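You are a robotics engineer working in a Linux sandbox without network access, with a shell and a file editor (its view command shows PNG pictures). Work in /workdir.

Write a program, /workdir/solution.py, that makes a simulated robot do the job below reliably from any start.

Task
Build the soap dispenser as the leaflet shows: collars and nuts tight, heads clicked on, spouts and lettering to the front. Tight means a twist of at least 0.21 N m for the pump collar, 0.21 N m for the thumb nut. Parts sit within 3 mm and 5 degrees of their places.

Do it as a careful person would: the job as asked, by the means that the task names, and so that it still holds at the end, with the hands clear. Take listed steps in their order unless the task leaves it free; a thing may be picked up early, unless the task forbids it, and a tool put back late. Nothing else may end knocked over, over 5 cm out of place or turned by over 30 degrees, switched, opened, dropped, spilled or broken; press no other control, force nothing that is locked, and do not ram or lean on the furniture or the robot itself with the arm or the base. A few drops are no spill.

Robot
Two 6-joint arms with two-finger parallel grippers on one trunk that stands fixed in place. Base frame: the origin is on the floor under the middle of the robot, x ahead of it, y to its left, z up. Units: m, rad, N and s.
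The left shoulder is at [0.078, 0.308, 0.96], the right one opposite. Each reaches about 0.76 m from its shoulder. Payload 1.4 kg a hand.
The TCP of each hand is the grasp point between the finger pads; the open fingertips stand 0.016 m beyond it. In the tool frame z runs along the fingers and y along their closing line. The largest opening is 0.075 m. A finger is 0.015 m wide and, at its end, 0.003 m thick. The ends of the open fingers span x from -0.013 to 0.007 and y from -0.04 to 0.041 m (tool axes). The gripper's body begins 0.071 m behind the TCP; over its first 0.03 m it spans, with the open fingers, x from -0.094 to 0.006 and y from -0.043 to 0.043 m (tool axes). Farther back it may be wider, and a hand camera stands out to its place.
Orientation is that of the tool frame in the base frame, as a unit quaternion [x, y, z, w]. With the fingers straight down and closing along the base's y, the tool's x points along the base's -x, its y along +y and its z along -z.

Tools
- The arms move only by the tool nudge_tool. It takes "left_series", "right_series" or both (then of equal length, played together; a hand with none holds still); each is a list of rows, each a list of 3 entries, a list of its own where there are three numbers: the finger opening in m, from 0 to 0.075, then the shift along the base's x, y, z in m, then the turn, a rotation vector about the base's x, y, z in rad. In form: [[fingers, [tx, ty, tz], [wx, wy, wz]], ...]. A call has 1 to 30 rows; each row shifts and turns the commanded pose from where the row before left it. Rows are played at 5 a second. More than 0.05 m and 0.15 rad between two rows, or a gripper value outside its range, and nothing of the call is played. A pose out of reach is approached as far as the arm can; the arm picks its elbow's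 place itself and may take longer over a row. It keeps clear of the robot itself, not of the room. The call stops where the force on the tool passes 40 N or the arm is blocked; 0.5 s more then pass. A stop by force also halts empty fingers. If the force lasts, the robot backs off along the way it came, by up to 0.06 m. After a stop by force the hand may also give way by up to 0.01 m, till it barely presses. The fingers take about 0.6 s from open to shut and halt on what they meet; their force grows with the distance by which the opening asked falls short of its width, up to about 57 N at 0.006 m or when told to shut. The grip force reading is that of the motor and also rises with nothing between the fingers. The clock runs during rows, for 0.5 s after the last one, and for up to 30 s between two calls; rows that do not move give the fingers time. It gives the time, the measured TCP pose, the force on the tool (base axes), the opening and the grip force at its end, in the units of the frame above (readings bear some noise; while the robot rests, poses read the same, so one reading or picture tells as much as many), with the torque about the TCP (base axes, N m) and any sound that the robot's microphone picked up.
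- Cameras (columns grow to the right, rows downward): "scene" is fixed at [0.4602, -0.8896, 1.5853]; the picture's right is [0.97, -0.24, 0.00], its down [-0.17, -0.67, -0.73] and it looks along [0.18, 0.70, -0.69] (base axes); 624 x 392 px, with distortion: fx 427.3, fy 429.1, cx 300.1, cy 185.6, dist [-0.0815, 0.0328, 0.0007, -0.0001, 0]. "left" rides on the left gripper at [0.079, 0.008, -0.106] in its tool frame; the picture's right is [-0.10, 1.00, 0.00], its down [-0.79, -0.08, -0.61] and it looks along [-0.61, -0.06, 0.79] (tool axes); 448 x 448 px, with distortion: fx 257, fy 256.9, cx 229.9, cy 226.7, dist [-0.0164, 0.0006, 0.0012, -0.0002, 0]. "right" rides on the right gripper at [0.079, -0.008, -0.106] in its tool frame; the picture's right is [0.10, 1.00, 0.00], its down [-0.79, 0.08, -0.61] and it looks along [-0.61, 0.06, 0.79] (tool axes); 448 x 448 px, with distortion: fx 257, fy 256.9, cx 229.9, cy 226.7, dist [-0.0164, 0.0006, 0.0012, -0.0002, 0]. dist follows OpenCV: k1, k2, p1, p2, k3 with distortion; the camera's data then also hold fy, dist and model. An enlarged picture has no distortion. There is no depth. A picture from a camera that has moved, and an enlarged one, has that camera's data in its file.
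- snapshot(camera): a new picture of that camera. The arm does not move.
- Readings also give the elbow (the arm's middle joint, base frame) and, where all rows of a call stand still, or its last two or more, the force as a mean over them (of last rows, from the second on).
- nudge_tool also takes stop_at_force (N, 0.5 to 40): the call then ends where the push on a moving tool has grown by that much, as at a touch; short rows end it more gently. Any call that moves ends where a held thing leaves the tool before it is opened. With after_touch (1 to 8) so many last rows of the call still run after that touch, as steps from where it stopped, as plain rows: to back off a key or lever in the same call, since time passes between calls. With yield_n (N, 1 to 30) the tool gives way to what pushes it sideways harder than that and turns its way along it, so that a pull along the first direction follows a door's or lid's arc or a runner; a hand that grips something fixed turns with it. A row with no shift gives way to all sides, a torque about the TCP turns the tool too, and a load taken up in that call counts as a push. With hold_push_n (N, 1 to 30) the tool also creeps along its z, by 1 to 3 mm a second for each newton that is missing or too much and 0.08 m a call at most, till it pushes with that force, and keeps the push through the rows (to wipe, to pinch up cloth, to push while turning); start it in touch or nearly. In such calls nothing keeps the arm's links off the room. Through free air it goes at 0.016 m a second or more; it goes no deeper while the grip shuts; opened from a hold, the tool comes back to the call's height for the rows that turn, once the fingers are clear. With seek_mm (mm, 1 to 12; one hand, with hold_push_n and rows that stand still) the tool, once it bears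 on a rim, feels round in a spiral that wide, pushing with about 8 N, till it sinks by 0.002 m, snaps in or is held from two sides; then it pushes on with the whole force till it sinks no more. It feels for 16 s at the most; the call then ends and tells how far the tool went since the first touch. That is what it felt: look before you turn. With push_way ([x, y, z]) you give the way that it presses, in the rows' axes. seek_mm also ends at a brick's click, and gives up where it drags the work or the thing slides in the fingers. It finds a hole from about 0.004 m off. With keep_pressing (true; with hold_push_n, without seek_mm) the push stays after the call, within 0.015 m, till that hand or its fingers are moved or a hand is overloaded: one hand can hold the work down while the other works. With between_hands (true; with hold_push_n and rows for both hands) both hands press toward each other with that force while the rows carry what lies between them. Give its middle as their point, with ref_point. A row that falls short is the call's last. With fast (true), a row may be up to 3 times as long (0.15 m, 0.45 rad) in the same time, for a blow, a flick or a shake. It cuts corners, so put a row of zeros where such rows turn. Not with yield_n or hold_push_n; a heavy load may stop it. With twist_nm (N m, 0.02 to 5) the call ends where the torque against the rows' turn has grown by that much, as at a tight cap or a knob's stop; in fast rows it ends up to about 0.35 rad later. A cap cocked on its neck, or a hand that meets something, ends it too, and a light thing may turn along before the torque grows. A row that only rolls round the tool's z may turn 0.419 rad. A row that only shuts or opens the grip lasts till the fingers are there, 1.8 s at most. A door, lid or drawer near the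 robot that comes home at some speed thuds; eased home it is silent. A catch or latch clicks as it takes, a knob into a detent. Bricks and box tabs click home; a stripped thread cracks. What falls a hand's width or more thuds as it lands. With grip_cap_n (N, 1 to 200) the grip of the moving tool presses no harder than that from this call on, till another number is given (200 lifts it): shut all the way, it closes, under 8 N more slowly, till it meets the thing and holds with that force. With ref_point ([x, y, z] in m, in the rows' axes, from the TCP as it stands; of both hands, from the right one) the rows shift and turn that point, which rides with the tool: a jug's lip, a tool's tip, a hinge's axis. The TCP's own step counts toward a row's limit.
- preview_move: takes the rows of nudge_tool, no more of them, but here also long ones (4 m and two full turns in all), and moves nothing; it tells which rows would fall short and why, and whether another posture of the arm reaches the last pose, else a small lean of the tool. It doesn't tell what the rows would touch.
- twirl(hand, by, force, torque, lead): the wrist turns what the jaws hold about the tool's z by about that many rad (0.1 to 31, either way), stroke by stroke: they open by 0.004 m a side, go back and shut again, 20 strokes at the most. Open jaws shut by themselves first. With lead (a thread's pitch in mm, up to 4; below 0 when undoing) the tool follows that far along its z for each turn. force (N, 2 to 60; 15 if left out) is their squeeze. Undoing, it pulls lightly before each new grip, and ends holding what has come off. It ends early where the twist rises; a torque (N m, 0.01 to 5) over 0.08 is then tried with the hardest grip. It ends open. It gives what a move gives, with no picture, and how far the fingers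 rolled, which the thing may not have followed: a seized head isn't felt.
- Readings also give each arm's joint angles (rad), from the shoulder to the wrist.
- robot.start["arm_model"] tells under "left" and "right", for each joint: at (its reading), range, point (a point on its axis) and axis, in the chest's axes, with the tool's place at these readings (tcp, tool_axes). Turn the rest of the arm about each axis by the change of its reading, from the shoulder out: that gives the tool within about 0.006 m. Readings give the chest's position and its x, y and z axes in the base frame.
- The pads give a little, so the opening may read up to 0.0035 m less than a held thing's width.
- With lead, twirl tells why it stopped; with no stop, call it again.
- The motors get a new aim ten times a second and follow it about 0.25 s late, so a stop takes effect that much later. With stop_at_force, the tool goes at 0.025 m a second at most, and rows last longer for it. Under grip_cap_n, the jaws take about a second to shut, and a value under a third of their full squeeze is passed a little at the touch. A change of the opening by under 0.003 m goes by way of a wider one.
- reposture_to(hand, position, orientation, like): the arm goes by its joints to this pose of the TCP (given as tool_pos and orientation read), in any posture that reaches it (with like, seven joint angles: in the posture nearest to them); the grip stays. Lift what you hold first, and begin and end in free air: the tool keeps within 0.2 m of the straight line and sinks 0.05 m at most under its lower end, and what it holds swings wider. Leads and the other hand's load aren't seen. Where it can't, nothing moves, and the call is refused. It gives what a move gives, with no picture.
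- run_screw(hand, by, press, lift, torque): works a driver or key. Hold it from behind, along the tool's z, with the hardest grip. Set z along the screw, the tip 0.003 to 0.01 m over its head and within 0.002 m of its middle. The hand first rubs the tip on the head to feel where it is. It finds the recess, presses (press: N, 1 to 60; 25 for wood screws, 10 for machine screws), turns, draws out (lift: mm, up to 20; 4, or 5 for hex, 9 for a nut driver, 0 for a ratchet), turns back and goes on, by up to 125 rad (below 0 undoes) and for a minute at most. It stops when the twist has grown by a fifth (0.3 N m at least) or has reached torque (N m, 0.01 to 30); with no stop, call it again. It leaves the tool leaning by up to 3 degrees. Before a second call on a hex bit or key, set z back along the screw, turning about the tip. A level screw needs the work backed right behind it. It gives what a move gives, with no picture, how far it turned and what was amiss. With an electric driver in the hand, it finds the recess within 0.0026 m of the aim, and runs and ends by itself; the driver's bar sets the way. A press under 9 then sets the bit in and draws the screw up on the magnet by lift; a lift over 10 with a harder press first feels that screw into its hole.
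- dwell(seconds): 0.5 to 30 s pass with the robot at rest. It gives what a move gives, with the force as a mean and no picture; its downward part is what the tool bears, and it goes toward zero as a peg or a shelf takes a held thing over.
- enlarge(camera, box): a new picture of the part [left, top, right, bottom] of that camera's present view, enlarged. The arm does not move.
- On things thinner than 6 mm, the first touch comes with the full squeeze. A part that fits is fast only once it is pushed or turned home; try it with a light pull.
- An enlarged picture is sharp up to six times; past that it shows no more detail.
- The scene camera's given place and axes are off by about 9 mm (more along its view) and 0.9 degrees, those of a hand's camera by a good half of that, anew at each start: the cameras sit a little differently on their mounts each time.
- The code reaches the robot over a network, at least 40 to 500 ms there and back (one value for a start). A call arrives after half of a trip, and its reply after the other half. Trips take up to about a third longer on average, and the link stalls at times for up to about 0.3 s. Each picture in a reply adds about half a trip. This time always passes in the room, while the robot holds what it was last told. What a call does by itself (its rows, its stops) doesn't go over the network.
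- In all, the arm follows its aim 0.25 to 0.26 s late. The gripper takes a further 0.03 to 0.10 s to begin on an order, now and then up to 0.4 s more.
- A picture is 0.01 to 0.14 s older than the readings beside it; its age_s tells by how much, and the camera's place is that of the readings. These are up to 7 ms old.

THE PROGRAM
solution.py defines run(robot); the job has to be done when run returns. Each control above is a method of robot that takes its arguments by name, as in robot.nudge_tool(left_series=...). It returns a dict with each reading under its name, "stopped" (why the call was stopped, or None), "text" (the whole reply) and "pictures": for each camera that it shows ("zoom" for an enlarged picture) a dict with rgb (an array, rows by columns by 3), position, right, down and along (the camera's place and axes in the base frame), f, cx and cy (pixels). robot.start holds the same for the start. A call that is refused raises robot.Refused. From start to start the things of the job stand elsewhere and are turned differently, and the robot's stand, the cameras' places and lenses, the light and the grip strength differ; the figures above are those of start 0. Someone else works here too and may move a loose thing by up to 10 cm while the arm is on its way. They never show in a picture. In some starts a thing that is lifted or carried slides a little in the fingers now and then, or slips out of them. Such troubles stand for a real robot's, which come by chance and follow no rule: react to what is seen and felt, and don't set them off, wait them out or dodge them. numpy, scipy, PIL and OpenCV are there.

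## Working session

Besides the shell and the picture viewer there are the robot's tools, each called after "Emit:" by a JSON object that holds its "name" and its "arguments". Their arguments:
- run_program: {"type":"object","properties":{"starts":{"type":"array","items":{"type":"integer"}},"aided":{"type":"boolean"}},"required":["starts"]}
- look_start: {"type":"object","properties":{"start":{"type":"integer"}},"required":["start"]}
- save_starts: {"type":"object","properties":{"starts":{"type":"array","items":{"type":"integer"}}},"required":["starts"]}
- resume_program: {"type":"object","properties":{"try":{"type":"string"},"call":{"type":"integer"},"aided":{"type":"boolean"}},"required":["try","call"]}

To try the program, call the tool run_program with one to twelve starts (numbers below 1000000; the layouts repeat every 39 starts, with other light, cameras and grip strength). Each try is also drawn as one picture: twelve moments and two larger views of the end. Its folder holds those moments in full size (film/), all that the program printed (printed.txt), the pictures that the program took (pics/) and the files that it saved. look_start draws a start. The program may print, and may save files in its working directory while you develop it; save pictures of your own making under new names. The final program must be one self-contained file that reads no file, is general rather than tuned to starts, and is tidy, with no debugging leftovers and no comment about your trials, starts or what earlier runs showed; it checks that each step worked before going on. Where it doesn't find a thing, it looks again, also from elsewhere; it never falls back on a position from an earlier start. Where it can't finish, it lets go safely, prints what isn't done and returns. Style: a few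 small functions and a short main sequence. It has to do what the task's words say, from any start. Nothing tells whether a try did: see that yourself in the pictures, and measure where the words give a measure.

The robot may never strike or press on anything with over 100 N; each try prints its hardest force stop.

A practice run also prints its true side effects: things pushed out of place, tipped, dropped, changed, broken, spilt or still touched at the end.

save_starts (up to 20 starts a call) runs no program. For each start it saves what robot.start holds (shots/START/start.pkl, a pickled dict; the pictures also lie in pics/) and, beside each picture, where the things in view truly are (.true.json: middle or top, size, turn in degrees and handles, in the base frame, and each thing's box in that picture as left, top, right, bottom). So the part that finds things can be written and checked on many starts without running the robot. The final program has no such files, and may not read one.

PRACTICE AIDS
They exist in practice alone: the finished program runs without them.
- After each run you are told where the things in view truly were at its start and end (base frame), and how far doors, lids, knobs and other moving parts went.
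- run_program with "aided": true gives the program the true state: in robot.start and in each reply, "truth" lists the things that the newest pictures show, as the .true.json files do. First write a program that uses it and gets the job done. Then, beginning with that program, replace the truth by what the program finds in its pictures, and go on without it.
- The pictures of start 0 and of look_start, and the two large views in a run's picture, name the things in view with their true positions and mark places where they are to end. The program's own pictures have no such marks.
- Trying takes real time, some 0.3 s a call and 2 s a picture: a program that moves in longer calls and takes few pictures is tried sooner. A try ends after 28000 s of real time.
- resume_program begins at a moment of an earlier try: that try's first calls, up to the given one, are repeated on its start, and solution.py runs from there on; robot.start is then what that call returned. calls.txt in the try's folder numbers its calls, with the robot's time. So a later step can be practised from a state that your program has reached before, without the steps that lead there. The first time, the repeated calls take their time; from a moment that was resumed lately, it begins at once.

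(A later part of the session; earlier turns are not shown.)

```bash
cd /workdir && cat src/c_see.py; cat dev/far.py; cat dev/way_t.py | head -40
```

```text
# ---------------------------------------------------------------- fitting models to pictures

# hue and its tolerance in degrees, least and most saturation
COLOURS = {'green': (135, 35, .25, 1), 'purple': (268, 32, .2, 1), 'orange': (28, 13, .62, 1),
           'gold': (50, 20, .4, 1), 'blue': (208, 22, .22, 1), 'grey': (0, 180, 0, .24), 'black': (0, 180, 0, .5)}
GOOD_FIT, GOOD_FIND = .17, .2


def camera_pose(picture):
    T = shift(picture['position'])
    T[:3, :3] = Rotation.from_matrix(np.c_[picture['right'], picture['down'], picture['along']]).as_matrix()
    return T


class View:
    """An undistorted picture, its edges, and the screens (shape, pose, margin) that stand in the way."""

    def __init__(self, picture, balance=1):
        self.focus, self.centre = picture['f'], np.array([picture['cx'], picture['cy']])
        self.size, self.screens, self.masks = np.array(picture['rgb'].shape[1::-1]), [], {}
        self.smooth = cv2.GaussianBlur((picture['rgb'] * balance).astype(np.float32), (0, 0), 1)
        light = self.smooth.mean(2, keepdims=True)
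        layers = np.concatenate([light, 1.5 * (self.smooth - light)], 2)
        gx, gy = cv2.Sobel(layers, -1, 1, 0) / 8, cv2.Sobel(layers, -1, 0, 1) / 8
        xx, xy, yy = (gx * gx).sum(2), (gx * gy).sum(2), (gy * gy).sum(2)
        floor = 3 * np.sqrt(np.median(xx + yy)) + .024 * cv2.GaussianBlur(light, (0, 0), 4) + .05
        self.tensor = np.stack([xx, xy, yy, floor], 2).astype(np.float32)

    def pixels(self, points):
        return points[..., :2] / points[..., 2:] * self.focus + self.centre

    def rays(self, pixels):
        return np.c_[(pixels - self.centre) / self.focus, np.ones(len(pixels))]

    def mask(self, colour):
        if colour not in self.masks:
            hue, saturation, value = cv2.split(cv2.cvtColor(self.smooth / 255, cv2.COLOR_RGB2HSV))
            middle, tolerance, least, most = COLOURS[colour]
            lit = value < .5 * np.percentile(value, 75) if colour == 'black' else value > .06
            self.masks[colour] = (lit & (abs((hue - middle + 180) % 360 - 180) <= tolerance)
                                  & (saturation >= least) & (saturation <= most))
        return self.masks[colour]

    def inside(self, pixels):
        return ((pixels > 3) & (pixels < self.size - 4)).all(-1)

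    def sample(self, layer, pixels):
        u, v = np.moveaxis(np.clip(np.round(pixels), 0, self.size - 1).astype(int), -1, 0)
        return layer[v, u]

    def screened(self, points, own=None):
        """Which points, given in the camera's frame, lie behind a screen."""
        hidden = np.zeros(len(points), bool)
        for shape, pose, margin in self.screens:
            if shape is not own:
                hidden |= shape.hides(apply(inv(pose), points), inv(pose)[:3, 3], margin)
        return hidden

    def shadow(self, *screens):
        """The pixels that these screens cover."""
        layer = np.zeros(self.size[::-1], np.uint8)
        for shape, pose, _ in screens:
            for ids, _, _ in shape.solids:
                seen = apply(pose, shape.points[ids])
                if seen[:, Z].min() > .01:
                    cv2.fillConvexPoly(layer, cv2.convexHull(self.pixels(seen).astype(np.int32)), 1)
        return cv2.dilate(layer, np.ones((7, 7))) > 0

    def tint(self, shape, T):
        """The share of a shape's visible inside that has its colour."""
        core = apply(T, shape.core)
        core = core[self.inside(self.pixels(core)) & ~self.screened(core, shape)]
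        return self.sample(self.mask(shape.colour), self.pixels(core)).mean() if shape.colour and len(core) else 1.

    def blurred(self, sigma):
        other = copy.copy(self)
        other.tensor = cv2.GaussianBlur(self.tensor, (0, 0), sigma)
        return other

    def edges(self, pixels, normals):
        """The strength of an edge across these normals, raw and on a scale from 0 to 1."""
        xx, xy, yy, floor = np.moveaxis(
            cv2.remap(self.tensor, pixels.astype(np.float32), None, cv2.INTER_LINEAR), -1, 0)
        a, b = normals.astype(np.float32).T[..., None]
        across = np.maximum(xx * a * a + 2 * xy * a * b + yy * b * b, 0)
        strength = np.maximum(np.sqrt(across) - 1.5 * np.sqrt(np.maximum(xx + yy - across, 0)), 0)
        return strength, (strength / (strength + floor + 1e-3)) ** 2


class Outline:
    """Evenly spaced points on the edges of a shape that can be seen in a view."""

    def __init__(self, view, shape, T, step=4., screened=True):
        seen = apply(T, shape.points)
        flat = view.pixels(np.c_[seen[:, :2], np.maximum(seen[:, 2], .005)])
        pairs = [shape.creases]
        for ids, _, outlined in shape.solids:
            if outlined:
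                hull = ids[cv2.convexHull(flat[ids].astype(np.float32), returnPoints=False)[:, 0]]
                pairs.append(np.c_[hull, np.roll(hull, -1)])
        pairs = np.concatenate(pairs)
        pairs = pairs[(seen[pairs, 2] > .02).all(1)]
        lengths = np.linalg.norm(flat[pairs[:, 1]] - flat[pairs[:, 0]], axis=1).clip(0, 2000)
        marks = np.arange(step / 2, lengths.sum(), step)
        which = np.searchsorted(np.cumsum(lengths), marks)
        self.view, self.pairs = view, pairs[which]
        self.shares = 1 - (np.cumsum(lengths)[which] - marks) / lengths[which]
        self.bind(shape)
        if screened:
            self.keep(view.inside(view.pixels(apply(T, self.points))))
            self.keep(~view.screened(apply(T, self.points), shape))
        self.keep(~shape.hides(self.points, inv(T)[:3, 3], -.15 * MM))

    def thinned(self, count, weights=None):
        """Keeps so many points, the more densely the greater their weights."""
        total = np.cumsum(np.ones(len(self.points)) if weights is None else weights)
        self.keep(np.unique(np.searchsorted(total, (np.arange(count) + .5) / count * total[-1])) if len(total) else [])
        return self

    def leverage(self, T, cov):
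        """Shares by which the points count if each direction of doubt is to count alike."""
        _, normals, motion = self.project(T)
        slope = np.einsum('ni,nij->nj', normals, motion)
        shares = (slope @ np.linalg.inv(slope.T @ slope + len(slope) / 10 * np.linalg.inv(cov)) * slope).sum(1)
        shares = np.minimum(shares / shares.mean(), 6) + .3
        return shares / shares.sum()

    def bind(self, shape):
        start, end = shape.points[self.pairs.T]
        self.points, self.tangents = start + self.shares[:, None] * (end - start), unit(end - start)

    def keep(self, chosen):
        for name in 'pairs', 'shares', 'points', 'tangents':
            setattr(self, name, getattr(self, name)[chosen])

    def project(self, T):
        """Pixels and edge normals of the points, and how the pixels move with the pose."""
        seen = apply(T, self.points)
        slope = np.concatenate([np.tile(np.eye(2), (len(seen), 1, 1)), -seen[:, :2, None] / seen[:, 2:, None]], 2)
        slope = slope * (self.view.focus / seen[:, 2:, None]) @ T[:3, :3]
        along = unit(np.einsum('nij,nj->ni', slope, self.tangents))
        motion = np.concatenate([slope, np.cross(self.points[:, None], slope)], 2)
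        return self.view.pixels(seen), along[:, ::-1] * [1, -1], motion

    def match(self, T, sigma):
        """For each point the offset of the best edge nearby, its worth, and the offset's slope in the pose."""
        pixels, normals, motion = self.project(T)
        steps = np.arange(-np.ceil(3 * sigma) - 1, np.ceil(3 * sigma) + 2)
        strength, worth = self.view.edges(pixels[:, None] + steps[:, None] * normals[:, None], normals)
        a, b, c = strength[:, :-2], strength[:, 1:-1], strength[:, 2:]
        offsets = steps[1:-1] + np.clip((a - c) / np.minimum(a - 2 * b + c, -1e-6) / 2, -.5, .5)
        worth = np.where((b >= a) & (b > c), worth[:, 1:-1] * np.exp(-(offsets / sigma) ** 2 / 2), 0)
        best = np.arange(len(pixels)), worth.argmax(1)
        return offsets[best], worth[best], np.einsum('ni,nij->nj', normals, motion)


def ball_grid(radii, limit):
    """Integer points inside an ellipsoid, or None if there are too many."""
    grid = np.zeros((1, 0))
    for k, radius in enumerate(radii):
        ticks = np.arange(-int(radius), int(radius) + 1)
        grid = np.c_[np.repeat(grid, len(ticks), 0), np.tile(ticks, len(grid))]
        grid = grid[((grid / radii[:k + 1]) ** 2).sum(1) <= 1]
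        if len(grid) > limit:
            return None
    return grid


def peaks(scores, places, apart, count):
    """Indices of the best scores whose places lie apart."""
    scores, found = scores.copy(), []
    while len(found) < count and len(scores) and scores.max() > -1:
        found.append(scores.argmax())
        scores[np.linalg.norm(places - places[found[-1]], axis=1) < apart] = -1
    return found


def guesses(view, shape, T, cov, count):
    """Searches the doubt about a pose; gives the likeliest poses and the coarseness in pixels."""
    outline = Outline(view, shape, T)
    if len(outline.points) < 12:
        return [], 0
    pixels, normals, motion = outline.thinned(140, outline.leverage(T, cov)).project(T)
    root = np.linalg.cholesky(cov)
    _, sizes, ways = np.linalg.svd(np.einsum('ni,nij->nj', normals, motion) @ root / len(pixels) ** .5, False)
    step = 2.2
    while (grid := ball_grid(3.2 * sizes / step + 1e-6, 9000)) is None:
        step *= 1.2
    sigmas = grid * step / (sizes + 1e-6)
    moves = sigmas @ ways @ root.T
    spots = pixels[:, None] + (motion @ moves.T).transpose(0, 2, 1)
    scores = view.blurred(step / 2).edges(spots, normals)[1].mean(0) * np.exp(-(sigmas ** 2).sum(1) / 80)
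    return [T @ exp6(moves[i]) for i in peaks(scores, grid, 2.3, count)], step


class Fit:
    """A pose refined on the edges in a view, from a guess and against an expectation."""

    def __init__(self, view, shape, guess, expected, cov, sigma):
        self.pose, self.score, self.count, self.tint, self.surprise = guess, 0, 0, 0, 0
        prior = np.linalg.inv(cov)
        for stage in np.geomspace(max(sigma, 1.2), 1.2, 4):
            outline = Outline(view, shape, self.pose)
            if len(outline.points) < 12:
                return
            for last in 0, 0, 1:
                offsets, worth, slope = outline.match(self.pose, stage)
                self.weight, self.pull = (slope.T * worth / stage ** 2 @ term for term in (slope, offsets))
                off = log6(inv(expected) @ self.pose)
                if not last or stage > 1.3:
                    self.pose = self.pose @ exp6(np.linalg.solve(self.weight + prior, self.pull - prior @ off))
        self.score, self.count, self.surprise = worth @ outline.leverage(self.pose, cov), len(worth), off @ prior @ off
        self.tint = view.tint(shape, self.pose)
        self.temper(outline.points)

    def temper(self, points, flaw=.2 * MM):
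        """Limits the trust in the fit by what a small flaw of the model would do to it."""
        middle, eye = points.mean(0), inv(self.pose)[:3, 3]
        ratio = flaw / np.linalg.norm(points.std(0))
        floor = np.diag([flaw ** 2 / 2] * 3 + [ratio ** 2] * 3)
        floor[:3, :3] += np.outer(middle - eye, middle - eye) * ratio ** 2
        carry = adjoint(shift(middle))
        damp = np.linalg.inv(np.eye(6) + self.weight @ carry @ floor @ carry.T)
        self.weight, self.pull = damp @ self.weight, damp @ self.pull

    def merit(self):
        return self.score * (.4 + .6 * self.tint) * np.exp(-self.surprise / 120)


def best_fit(view, shape, expected, cov, count=3):
    cov = cov + np.diag(doubt(.2, .2, .1, .1) ** 2)
    poses, step = guesses(view, shape, expected, cov, count)
    return max((Fit(view, shape, pose, expected, cov, 1.2 * step) for pose in poses), key=Fit.merit, default=None)


def pinned(view, shape, T, cov, pixels):
    """The doubt about a pose that is left once its place in the picture is known to so many pixels."""
    motion = Outline(view, shape, T, screened=False).project(T)[2].mean(0) / pixels
    return np.linalg.inv(np.linalg.inv(cov + np.diag(doubt(.2, .2, .1, .1) ** 2)) + motion.T @ motion)


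def halo(view, shape, T):
    """Points, in the shape's frame, that are seen just outside of it."""
    points = shape.points[cv2.convexHull(view.pixels(apply(T, shape.points)).astype(np.float32), returnPoints=False)[:, 0]]
    points = np.r_[points, points[:1]]
    along = np.r_[0, np.cumsum(np.linalg.norm(np.diff(points, axis=0), axis=1))]
    ring = np.transpose([np.interp(np.linspace(0, along[-1], 32), along, axis) for axis in points.T])
    sight = unit(ring - inv(T)[:3, 3])
    outward = unit(np.cross(np.gradient(ring, axis=0), sight))
    outward *= np.sign((outward * (ring - ring.mean(0))).sum())
    return ring + outward * (.012 * along[-1] + 3 * T[Z, 3] / view.focus)


def coloured_share(view, colour, pixels):
    clear = view.inside(pixels) & ~view.sample(view.blind, pixels)
    return (view.sample(view.mask(colour), pixels) & clear).sum(-1) / (clear.sum(-1) + 1e-9), clear.mean(-1)


def sightings(view, shape, to_camera, poses, spacing):
    """Scores poses in the room, all turned alike, by colour and by edges blurred to the spacing in pixels."""
    seen = lambda points, places: view.pixels(apply(to_camera, points @ poses[0, :3, :3].T + places[:, None]))
    scores, places = np.zeros(len(poses)), poses[:, :3, 3]
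    pixels = seen(shape.core, places)
    tint, in_view = coloured_share(view, shape.colour, pixels)
    tiles = np.where((tint > .55) & (in_view > .45), pixels.mean(1) // (32 * spacing) @ [1, 100], np.nan)
    for tile in np.unique(tiles[tiles == tiles]):
        ids = np.flatnonzero(tiles == tile)
        ids = ids[np.argsort(-tint[ids])[:400]]
        T = to_camera @ poses[ids[0]]
        outline = Outline(view, shape, T, 2 * spacing, screened=False).thinned(90)
        if len(outline.points) > 5:
            pixels = seen(outline.points, places[ids])
            worth = view.edges(pixels.swapaxes(0, 1), outline.project(T)[1])[1].T
            clear = view.inside(pixels) & ~view.sample(view.blind, pixels)
            spill = coloured_share(view, shape.colour, seen(halo(view, shape, T), places[ids]))[0]
            scores[ids] = ((worth * clear).sum(1) / (.6 * clear.sum(1) + .4 * clear.shape[1])
                           * tint[ids] ** 2 * (1 - spill / 2) ** 3)
    return scores
__name__='x'; exec(open('/workdir/dev/way_t.py').read())
cell=load('025_start39',int(sys.argv[1])); cell.mats[0].shape=left_mat_shape(); cell.left.wall=apply(cell.mats[1].pose(),[-.1,WALL,0])[Y]
th=cell.refills[2]; print(fmt(th.pose()), [(t.name,fmt(t.pose())) for t in cell.refills+[cell.bracket]]); a=cell.left
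G=th.shape.grips; tools=th.pose()@np.array([g.tool for g in G])
s=[a.slack(T) for T in (tools,shift(0,0,.022)@tools,backed_off(tools,.06))]
low=(tools[...,Z,:3]@BODY_BALLS[:,:3].T-BODY_BALLS[:,3]).min(-1)*MM+tools[...,Z,3]-TABLE
for k in np.argsort(-s[0]+(low<0))[:12]:
    print(k,G[k].width,apply(G[k].tool,PINCH)[2].round(3),'pitch %.0f'%(pitch_of(tools[k])/DEG),np.round([x[k] for x in s],3),'low %.3f'%low[k],solve_joints(a.base,tools[k]),[ (n,round(1e3*float(clearance(hand_balls(G[k].width+.012),tools[k][None],[b])[0]))) for n,b in zip(['trunk','room']+[t.name for t in cell.known(th)],obstacles(cell,th)) if clearance(hand_balls(G[k].width+.012),tools[k][None],[b])[0]<.012])
exec(open('/workdir/dev/ld.py').read())
def state(run,cp,n,held=None):
    cell=load(run,cp); cell.mats[0].shape=left_mat_shape(); M=moves(run)
    for k in sorted(M):
        if k<=n: a=getattr(cell,M[k]['arm']); a.q=M[k]['q']; a.width=a.opening=M[k]['width']; a.way=M[k]['way']
    return cell
def names(cell,arm): return ['trunk','room']+[t.name for t in cell.known(arm.held)]+['fore','body','fingers']
def tell(cell,arm,target):
    B=surroundings(cell,arm); N=names(cell,arm)
    for corners in ways_to(arm,target):
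        joints,balls=[arm.joints(),*solve_joints(arm.base,np.array(corners))],laden_balls(arm)
        poses=np.array([joint_frames(arm.base,q)[-1] for a,b in zip(joints,joints[1:]) for q in np.linspace(a,b,int(abs(b-a).max()/.035)+2)])
        R=np.array([clearance(balls,poses,[b]) for b in B])*1e3
        print(len(corners),np.round(rate_way(arm,corners,B),3),[(n,int(r[0]),int(r.min()),int(r[-1])) for n,r in zip(N,R) if r.min()<8])
if __name__=='__main__':
    cell=state('025_start40',451,457); arm=cell.left; th=cell.refills[0]; th.parent,th.local=arm,inv(arm.pose())@th.pose(); arm.held=th; arm.q=moves('025_start40')[458]['q']; seat=cell.seats[th]
    T=min((seat.pose()@shift(0,0,.039)@u@inv(th.local) for u in th.shape.turns),key=lambda T:np.linalg.norm(gap(T,arm.pose())[3:])); tell(cell,arm,T)
    for run,ns in(('025_start58',(425,431,432,433,435)),):
        cell=load(run,404); M=moves(run); wall=cell.mats[1].pose()[1,3]+1.03
        for n in ns:
            F=joint_frames(cell.left.base,M[n]['q']+cell.left.error(M[n]['q'])); print(n,'wall dist J3,J4,J5,tcp',(1e3*(wall-F[[2,3,4,6],1,3])).round())
```

```bash
cd /workdir && cat dev/wrap.py dev/tr2.py; cat dev/lg.sh; cat dev/ed.py
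```

```text
# ================================================================ development wrapper
import pickle, time, os, traceback, zlib, base64, io
np.set_printoptions(precision=1, suppress=True, linewidth=220)
DEV = dict(t=0., n=0, pic=0, fits=[], truth={}, log=[], t0=time.time())
def say(*a):
    DEV['log'].append('%6.1f c%d ' % (DEV['t'], DEV['n']) + ' '.join(str(x) for x in a))
    with open('log.txt', 'a') as f: f.write(DEV['log'][-1] + '\n')
class Spy:
    def __init__(s, robot): s.r, s.start, s.Refused = robot, robot.start, robot.Refused
    def __getattr__(s, name):
        def call(**k):
            r = getattr(s.r, name)(**k); DEV['n'] += 1; DEV['t'] = r.get('time', DEV['t']); DEV['last'] = r; DEV['tool'] = name
            if r.get('pictures'): DEV['pic'] = DEV['n']; DEV['picture'] = r['pictures'].get('zoom'); DEV['now'] = r.get('truth', [])
            if r.get('stopped'): say('STOPPED', r['stopped'])
            for line in r['text'].split('\n'):
                if line.split(':')[0].split('_')[0] not in ('time', 'left', 'right', 'chest position', 'chest axes') and name != 'enlarge' and line.strip() and 'joints allow' not in line and 'stops so far' not in line: say('   >', line[:260])
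            return r
        return call
def fmt(T): return '(%.1f %.1f %.1f | %.1f %.1f %.1f)' % (*T[:3, 3] * 1e3, *log6(T)[3:] / DEG)
def fmt6(d): return '(%.2f %.2f %.2f | %.2f %.2f %.2f)' % (*d[:3] * 1e3, *d[3:] / DEG)
def overlay(view, shape, T, good=True):
    if not hasattr(view, 'dbg'): view.dbg = np.clip(255 * (view.smooth[..., ::-1] / 255) ** .75, 0, 255).astype(np.uint8); view.no = DEV['pic']
    o = Outline(view, shape, T, 3)
    if len(o.points):
        for u, w in zip(o.project(T)[0], o.match(T, 1.2)[1]):
            x, y = np.round(u).astype(int); view.dbg[y, x] = ((0, 255, 0) if w > .15 else (255, 0, 255)) if good else (0, 0, 255)
    cv2.imwrite('v%04d.jpg' % view.no, view.dbg[::-1, ::-1], [cv2.IMWRITE_JPEG_QUALITY, 88, cv2.IMWRITE_JPEG_SAMPLING_FACTOR, cv2.IMWRITE_JPEG_SAMPLING_FACTOR_444] if hasattr(cv2, 'IMWRITE_JPEG_SAMPLING_FACTOR') else [])
_best_fit = best_fit
def best_fit(view, shape, expected, cov, count=3):
    DEV['fit'] = f = _best_fit(view, shape, expected, cov, count); DEV['exp'] = expected, cov; return f
def tell(f): return 'none' if f is None else 'sc %.2f tint %.2f n %d sur %.1f' % (f.score, f.tint, f.count, f.surprise)
def truth_miss(thing):
    c = centre(thing); key = thing.name.split()[-1 if thing.name[-1].isalpha() else 0]
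    ts = [t for t in DEV.get('now', []) if key in t['name']]
    if not ts: return ''
    t = min(ts, key=lambda t: np.linalg.norm(c - t['centre'])); return 'truth %s tilt %s' % ((c - t['centre']) * 1e3, t['tilt'])
_measure = Cell.measure
def measure(s, view, arm, thing, *a):
    DEV['fit'] = None; t = time.process_time(); good = _measure(s, view, arm, thing, *a); f = DEV['fit']; e, cov = DEV['exp']
    overlay(view, thing.shape, f.pose if f and f.score else e, good)
    DEV['fits'].append(dict(pic=view.no, name=thing.name, exp=e, cov=cov, pose=f and f.pose, good=good, screens=[(DEV['names'].get(id(a)), b, c) for a, b, c in view.screens[:-4] + [view.screens[-2], view.screens[-1]]], widths=[s.other(arm).width, arm.width]))
    say(' fit', arm.name[0], thing.name, 'OK' if good else 'BAD', tell(f), 'moved', fmt6(log6(inv(e) @ s.belief.expect(arm.camera, thing)[0])), truth_miss(thing), '%.1fs' % (time.process_time() - t))
    return good
Cell.measure = measure
_discover = Cell.discover
def discover(s, view, arm, thing, *a, **k):
    t = time.process_time(); f = _discover(s, view, arm, thing, *a, **k)
    if f: s.hang_screens(view, arm, thing); overlay(view, thing.shape, f.pose)
    say(' discover', arm.name[0], thing.name, tell(f), fmt(arm.camera.pose() @ f.pose) if f else '', truth_miss(thing) if f else '', '%.1fs' % (time.process_time() - t)); return f
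Cell.discover = discover
_fingers = Cell.measure_fingers
def measure_fingers(s, arm):
    good = _fingers(s, arm); say(' fingers', arm.name, good, tell(DEV['fit']), fmt6(gap(arm.mount, arm.camera.local))); return good
Cell.measure_fingers = measure_fingers
_send = Arm.send
def send(s, *a, **k):
    r = _send(s, *a, **k); DEV.setdefault('moves', []).append(dict(n=DEV['n'], arm=s.name, q=s.q, lag=solve_joints(s.base, s.command) - s.q, sag=s.sag, way=s.way, width=s.width, squeeze=s.squeeze, force=r[s.name + '_force'], torque=r[s.name + '_ft_torque'], held=s.held and s.held.name)); return r
Arm.send = send
def checkpoint(cell, tag, **extra):
    state = dict(cov=cell.belief.cov, members=[], extra=extra, call=DEV['n'], tag=tag)
    ms = cell.belief.members
    for m in ms:
        state['members'].append({k: (('member', ms.index(v)) if isinstance(v, (Thing, Arm)) else v) for k, v in vars(m).items() if k not in ('robot', 'belief', 'shape', 'lens', 'slot') and type(v).__name__ not in ('Seat', 'Grip')})
    state['lens'] = [{k: (None if k == 'rgb' else v) for k, v in a.lens.items()} for a in cell.arms]
    pickle.dump(state, open('cp_%04d.pkl' % DEV['n'], 'wb')); say('CHECKPOINT', tag)
def restore(robot, blob):
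    state = pickle.loads(zlib.decompress(base64.b85decode(blob))); robot.start = dict(robot.start, pictures={n: dict(l, rgb=np.ones((448, 448, 3))) for n, l in zip(('left', 'right'), state['lens'])})
    cell = Cell(robot); cell.belief.cov = state['cov']; ms = cell.belief.members; DEV['n'] = state['call']
    for m, d in zip(ms, state['members']):
        for k, v in d.items(): setattr(m, k, ms[v[1]] if isinstance(v, tuple) and v[0] == 'member' else v)
    return cell, state
def traced(name, show=lambda *a, **k: ''):
    f = globals()[name]
    def g(*a, **k):
        say(name, *[x.name for x in a if hasattr(x, 'name')], show(*a, **k))
        try: return f(*a, **k)
        except Trouble as e:
            if not hasattr(e, 'told'): e.told = 1; say('TROUBLE in', name, e)
            raise
    globals()[name] = g
real_run = run
def run(robot):
    robot = Spy(robot); cell = None
    try:
        cell, state = restore(robot, STATE) if STATE else (Cell(robot), None)
        DEV['names'] = {id(m.shape): m.name for m in cell.belief.members if getattr(m, 'shape', None)}
        dev_main(cell, state)
    except Exception:
        say(traceback.format_exc()); print(traceback.format_exc()[-300:])
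    finally:
        pickle.dump(DEV['fits'], open('fits.pkl', 'wb'))
        pickle.dump(DEV.get('moves'), open('moves.pkl', 'wb'))
        if cell: checkpoint(cell, 'end')
        print('t %.0f calls %d real %.0f' % (DEV['t'], DEV['n'], time.time() - DEV['t0']))
for n in('calibrate','take_stock','comb','pick','set_down','enter','push_home','post_observer','let_go','start_thread','screw_down','click_on','drag','clear_gap'):
    if n in globals(): traced(n)
def truth_of(thing):
    key=thing.name.split()[-1 if thing.name[-1].isalpha() else 0]; c=centre(thing)
    ts=[t for t in DEV.get('now',[]) if key in t['name']]
    if not ts: return ''
    t=min(ts,key=lambda t:np.linalg.norm(c-t['centre'])); return 'true %s yaw %d tilt %d'%(np.array(t['centre'])*1e3,t['yaw'],t['tilt'])
def ft(arm): return 'F %s T %s'%(DEV['last'].get(arm.name+'_force'),DEV['last'].get(arm.name+'_ft_torque'))
_plan=plan_move
def plan_move(cell,thing,goals,rise,*x,**k):
    t=time.process_time(); a,g,e,f=r=_plan(cell,thing,goals,rise,*x,**k); T=thing.pose()@g.tool; E=e@g.tool
    d=lambda T:'yaw %.0f pitch %.0f slack %.2f'%(heading(T@turn(Z,np.pi/2))/DEG-90,pitch_of(T)/DEG,a.slack(T))
    say('plan',thing.name,a.name,'w%.0f'%(g.width*1e3),'z%.0f'%(apply(g.tool,PINCH)[2]*1e3),d(T),'->',d(E),'final' if f else fmt(e),'%.1fs'%(time.process_time()-t)); return r
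_trim=Arm.trim
def trim(s,target,tip,allowed,above=0,**k):
    n=DEV['n']; m0=s.miss(target,tip,above)[0]; ok=_trim(s,target,tip,allowed,above,**k); say('  trim',DEV['n']-n,fmt6(m0),'' if ok else '-> '+fmt6(s.miss(target,tip,above)[0])); return ok
Arm.trim=trim
_sink=Arm.sink
def sink(s,d,f,*x,**k):
    n=DEV['n']; a=s.pose()@shift(PINCH); ok=_sink(s,d,f,*x,**k); say('  sink %.1f'%(d*1e3),f,ok,DEV['n']-n,'moved',fmt6(gap(a,s.pose()@shift(PINCH))),ft(s)); return ok
Arm.sink=sink
_grip=Arm.grip
def grip(s,*a,**k):
    _grip(s,*a,**k); say('  grip %.1f -> %.1f %.0fN'%(s.opening*1e3,s.width*1e3,s.squeeze))
Arm.grip=grip
_watch=watch_seat
def watch_seat(cell,arm,thing,seat,*x,**k):
    ok=_watch(cell,arm,thing,seat,*x,**k); c=cell.belief.expect(seat.parent,thing)[1]; say('  SEAT',thing.name,thing in ok and len(ok)>1,fmt(inv(seat.pose())@thing.pose()),'sd',np.sqrt(np.diag(c))[:3]*1e3,truth_of(thing)); return ok
_stroke=stroke
def stroke(arm,tools,drop,*a):
    _stroke(arm,tools,drop,*a); say('  stroke',arm.name,len(tools),'miss',fmt6(gap(arm.pose()@shift(PINCH),shift(-drop*UP)@tools[-1]@shift(PINCH))),ft(arm))
_tighten=tighten
def tighten(arm,thing,f):
    n=DEV['n']; a=arm.pose()@shift(PINCH); ok=_tighten(arm,thing,f); say('  TIGHTEN',ok,f,DEV['n']-n,fmt6(gap(a,arm.pose()@shift(PINCH))),ft(arm))
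    if ok and DEV.get('strip'): DEV['strip'](arm,thing)
    return ok
#!/bin/bash
# lg.sh run from to [grep -v pattern]
awk -v a=$2 -v b=$3 '{c=substr($2,2)+0; if($2 ~ /^c[0-9]+$/){keep=(c>=a&&c<=b)} if(keep){$1="";print}}' /workdir/runs/$1/log.txt | sed -E 's/ tilt [0-9.]+//; s/ [0-9.]+s$//; s/ +/ /g; s/^ //' | grep -v "stops so far" | grep -vE "${4:-^$}" | cut -c1-${5:-160}
def sub(p,*pairs):
    p=p if p[0]=='/' else '/workdir/src/'+p; s=open(p).read()
    for a,b in zip(pairs[::2],pairs[1::2]):
        if isinstance(a,tuple): i=s.index(a[0]); a=s[i:s.index(a[1],i) if a[1] else None]
        assert s.count(a)==1,(s.count(a),a); s=s.replace(a,b)
    open(p,'w').write(s)
```

```bash
cd /workdir && cat dev/far2.py; cat dev/ld.py; nproc; free -g
```

```text
exec(open('/workdir/dev/ld.py').read())
cell=Cell(Rb); a=cell.left; a.errors[0]=0; rng=np.random.default_rng(1)
def base():
    s=refill_shape('green'); s.grips=[]; return s
def body(zs,step,skews=(0,),off=0):
    s=base(); 
    for z in zs:
        for w,yaws in ((48,(0,180)),(42,(90,270))):
            for yaw in yaws:
                for p in range(-180,180,step):
                    T=hand_at(np.array([0,0,z])*MM,yaw*DEG,p*DEG)
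                    side=turn(Z,yaw*DEG)[:3,X]*np.sign(np.sin(p*DEG))   # direction in which the fingers point, across the bottle
                    for k in skews:
                        R=exp6(np.r_[0,0,0,side*k*DEG]); P=shift(0,0,z*MM)@shift(-off*MM*side)@R@shift(0,0,-z*MM)@T@shift(-PINCH)
                        b=hand_balls(.075 if k else w*MM+.006)
                        if (s.distance(apply(P,b[:,:3]))>b[:,3]).all(): s.grips.append(Grip(P,w*MM))
    return s.grips
sets={'now':refill_shape('green').grips,
 'body fine':body((15,30,62,94),6,off=6),
 'neck':base().held((0,0,119),23,AROUND,range(-60,121,10)).grips,
 'skew':body((20,88),6,(-25,25),6)}
print({k:len(v) for k,v in sets.items()})
sh=refill_shape('green'); res=[]
for i in range(600):
    Xr=rng.choice([.495,.545,.595,.645]); Y0=rng.choice([-.435,-.385,-.385,-.335,-.335,-.285,-.235]); x=rng.uniform(.06,.12) if rng.random()<.6 else rng.uniform(-.08,.03); y=rng.uniform(.49,.85)
    if np.hypot(Xr+x-.06,Y0+y-.3)>.72: continue
    yaw=rng.uniform(-np.pi,np.pi); T=shift(Xr+x,Y0+y,TABLE)@turn(Z,yaw)@sh.rests[1+i%2]; a.wall=Y0+1.03; ok=[]
    for G in sets.values():
        tools=T@np.array([g.tool for g in G]); c=pose_costs(a,tools,shift(0,0,.022)@tools,backed_off(tools,.06)); f=np.isfinite(c)
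        w=np.array([g.width for g in G]); good=False
        for k in np.flatnonzero(f):
            b=hand_balls(w[k]+.012)
            if (apply(tools[k],b[:,:3])[:,Z]-b[:,3]).min()>TABLE+.002: good=True; break
        ok.append(good)
    line=np.arctan2(Y0+y-.3,Xr+x-.06); res.append((np.hypot(Xr+x-.06,Y0+y-.3),abs(wrap(np.arctan2(T[1,2],T[0,2])-line))/DEG,*ok))
R=np.array(res); print(len(R),'now',R[:,2].mean(),'+fine',R[:,2:4].max(1).mean(),'+neck',R[:,2:5].max(1).mean(),'+skew',R[:,2:6].max(1).mean(),'fine+skew',R[:,[2,3,5]].max(1).mean())
for cols in ([2],[2,3],[2,3,4],[2,3,4,5]):
    print(cols)
    for d in np.arange(.5,.72,.03): print('%.2f'%d,' '.join('%4s'%('%.1f'%R[m][:,cols].max(1).mean() if (m:=(R[:,0]>d)&(R[:,0]<d+.03)&(R[:,1]>p)&(R[:,1]<p+20)).any() else '-') for p in range(0,180,20)))
import os; os.environ['SRC']='a-z'
exec(open('/workdir/dev/lib.py').read())
class Rb:
    start=pickle.load(open('/workdir/shots/0/start.pkl','rb'))
def load(run,call):
    state=pickle.load(open(f'/workdir/runs/{run}/cp_{call:04d}.pkl','rb')); cell=Cell(Rb); cell.belief.cov=state['cov']; ms=cell.belief.members
    for m,d in zip(ms,state['members']):
        for k,v in d.items(): setattr(m,k,ms[v[1]] if isinstance(v,tuple) and v[0]=='member' else v)
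    return cell
def moves(run): return {m['n']:m for m in pickle.load(open(f'/workdir/runs/{run}/moves.pkl','rb'))}
2
               total        used        free      shared  buff/cache   available
Mem:               3           0           3           0           0           3
Swap:              0           0           0
```

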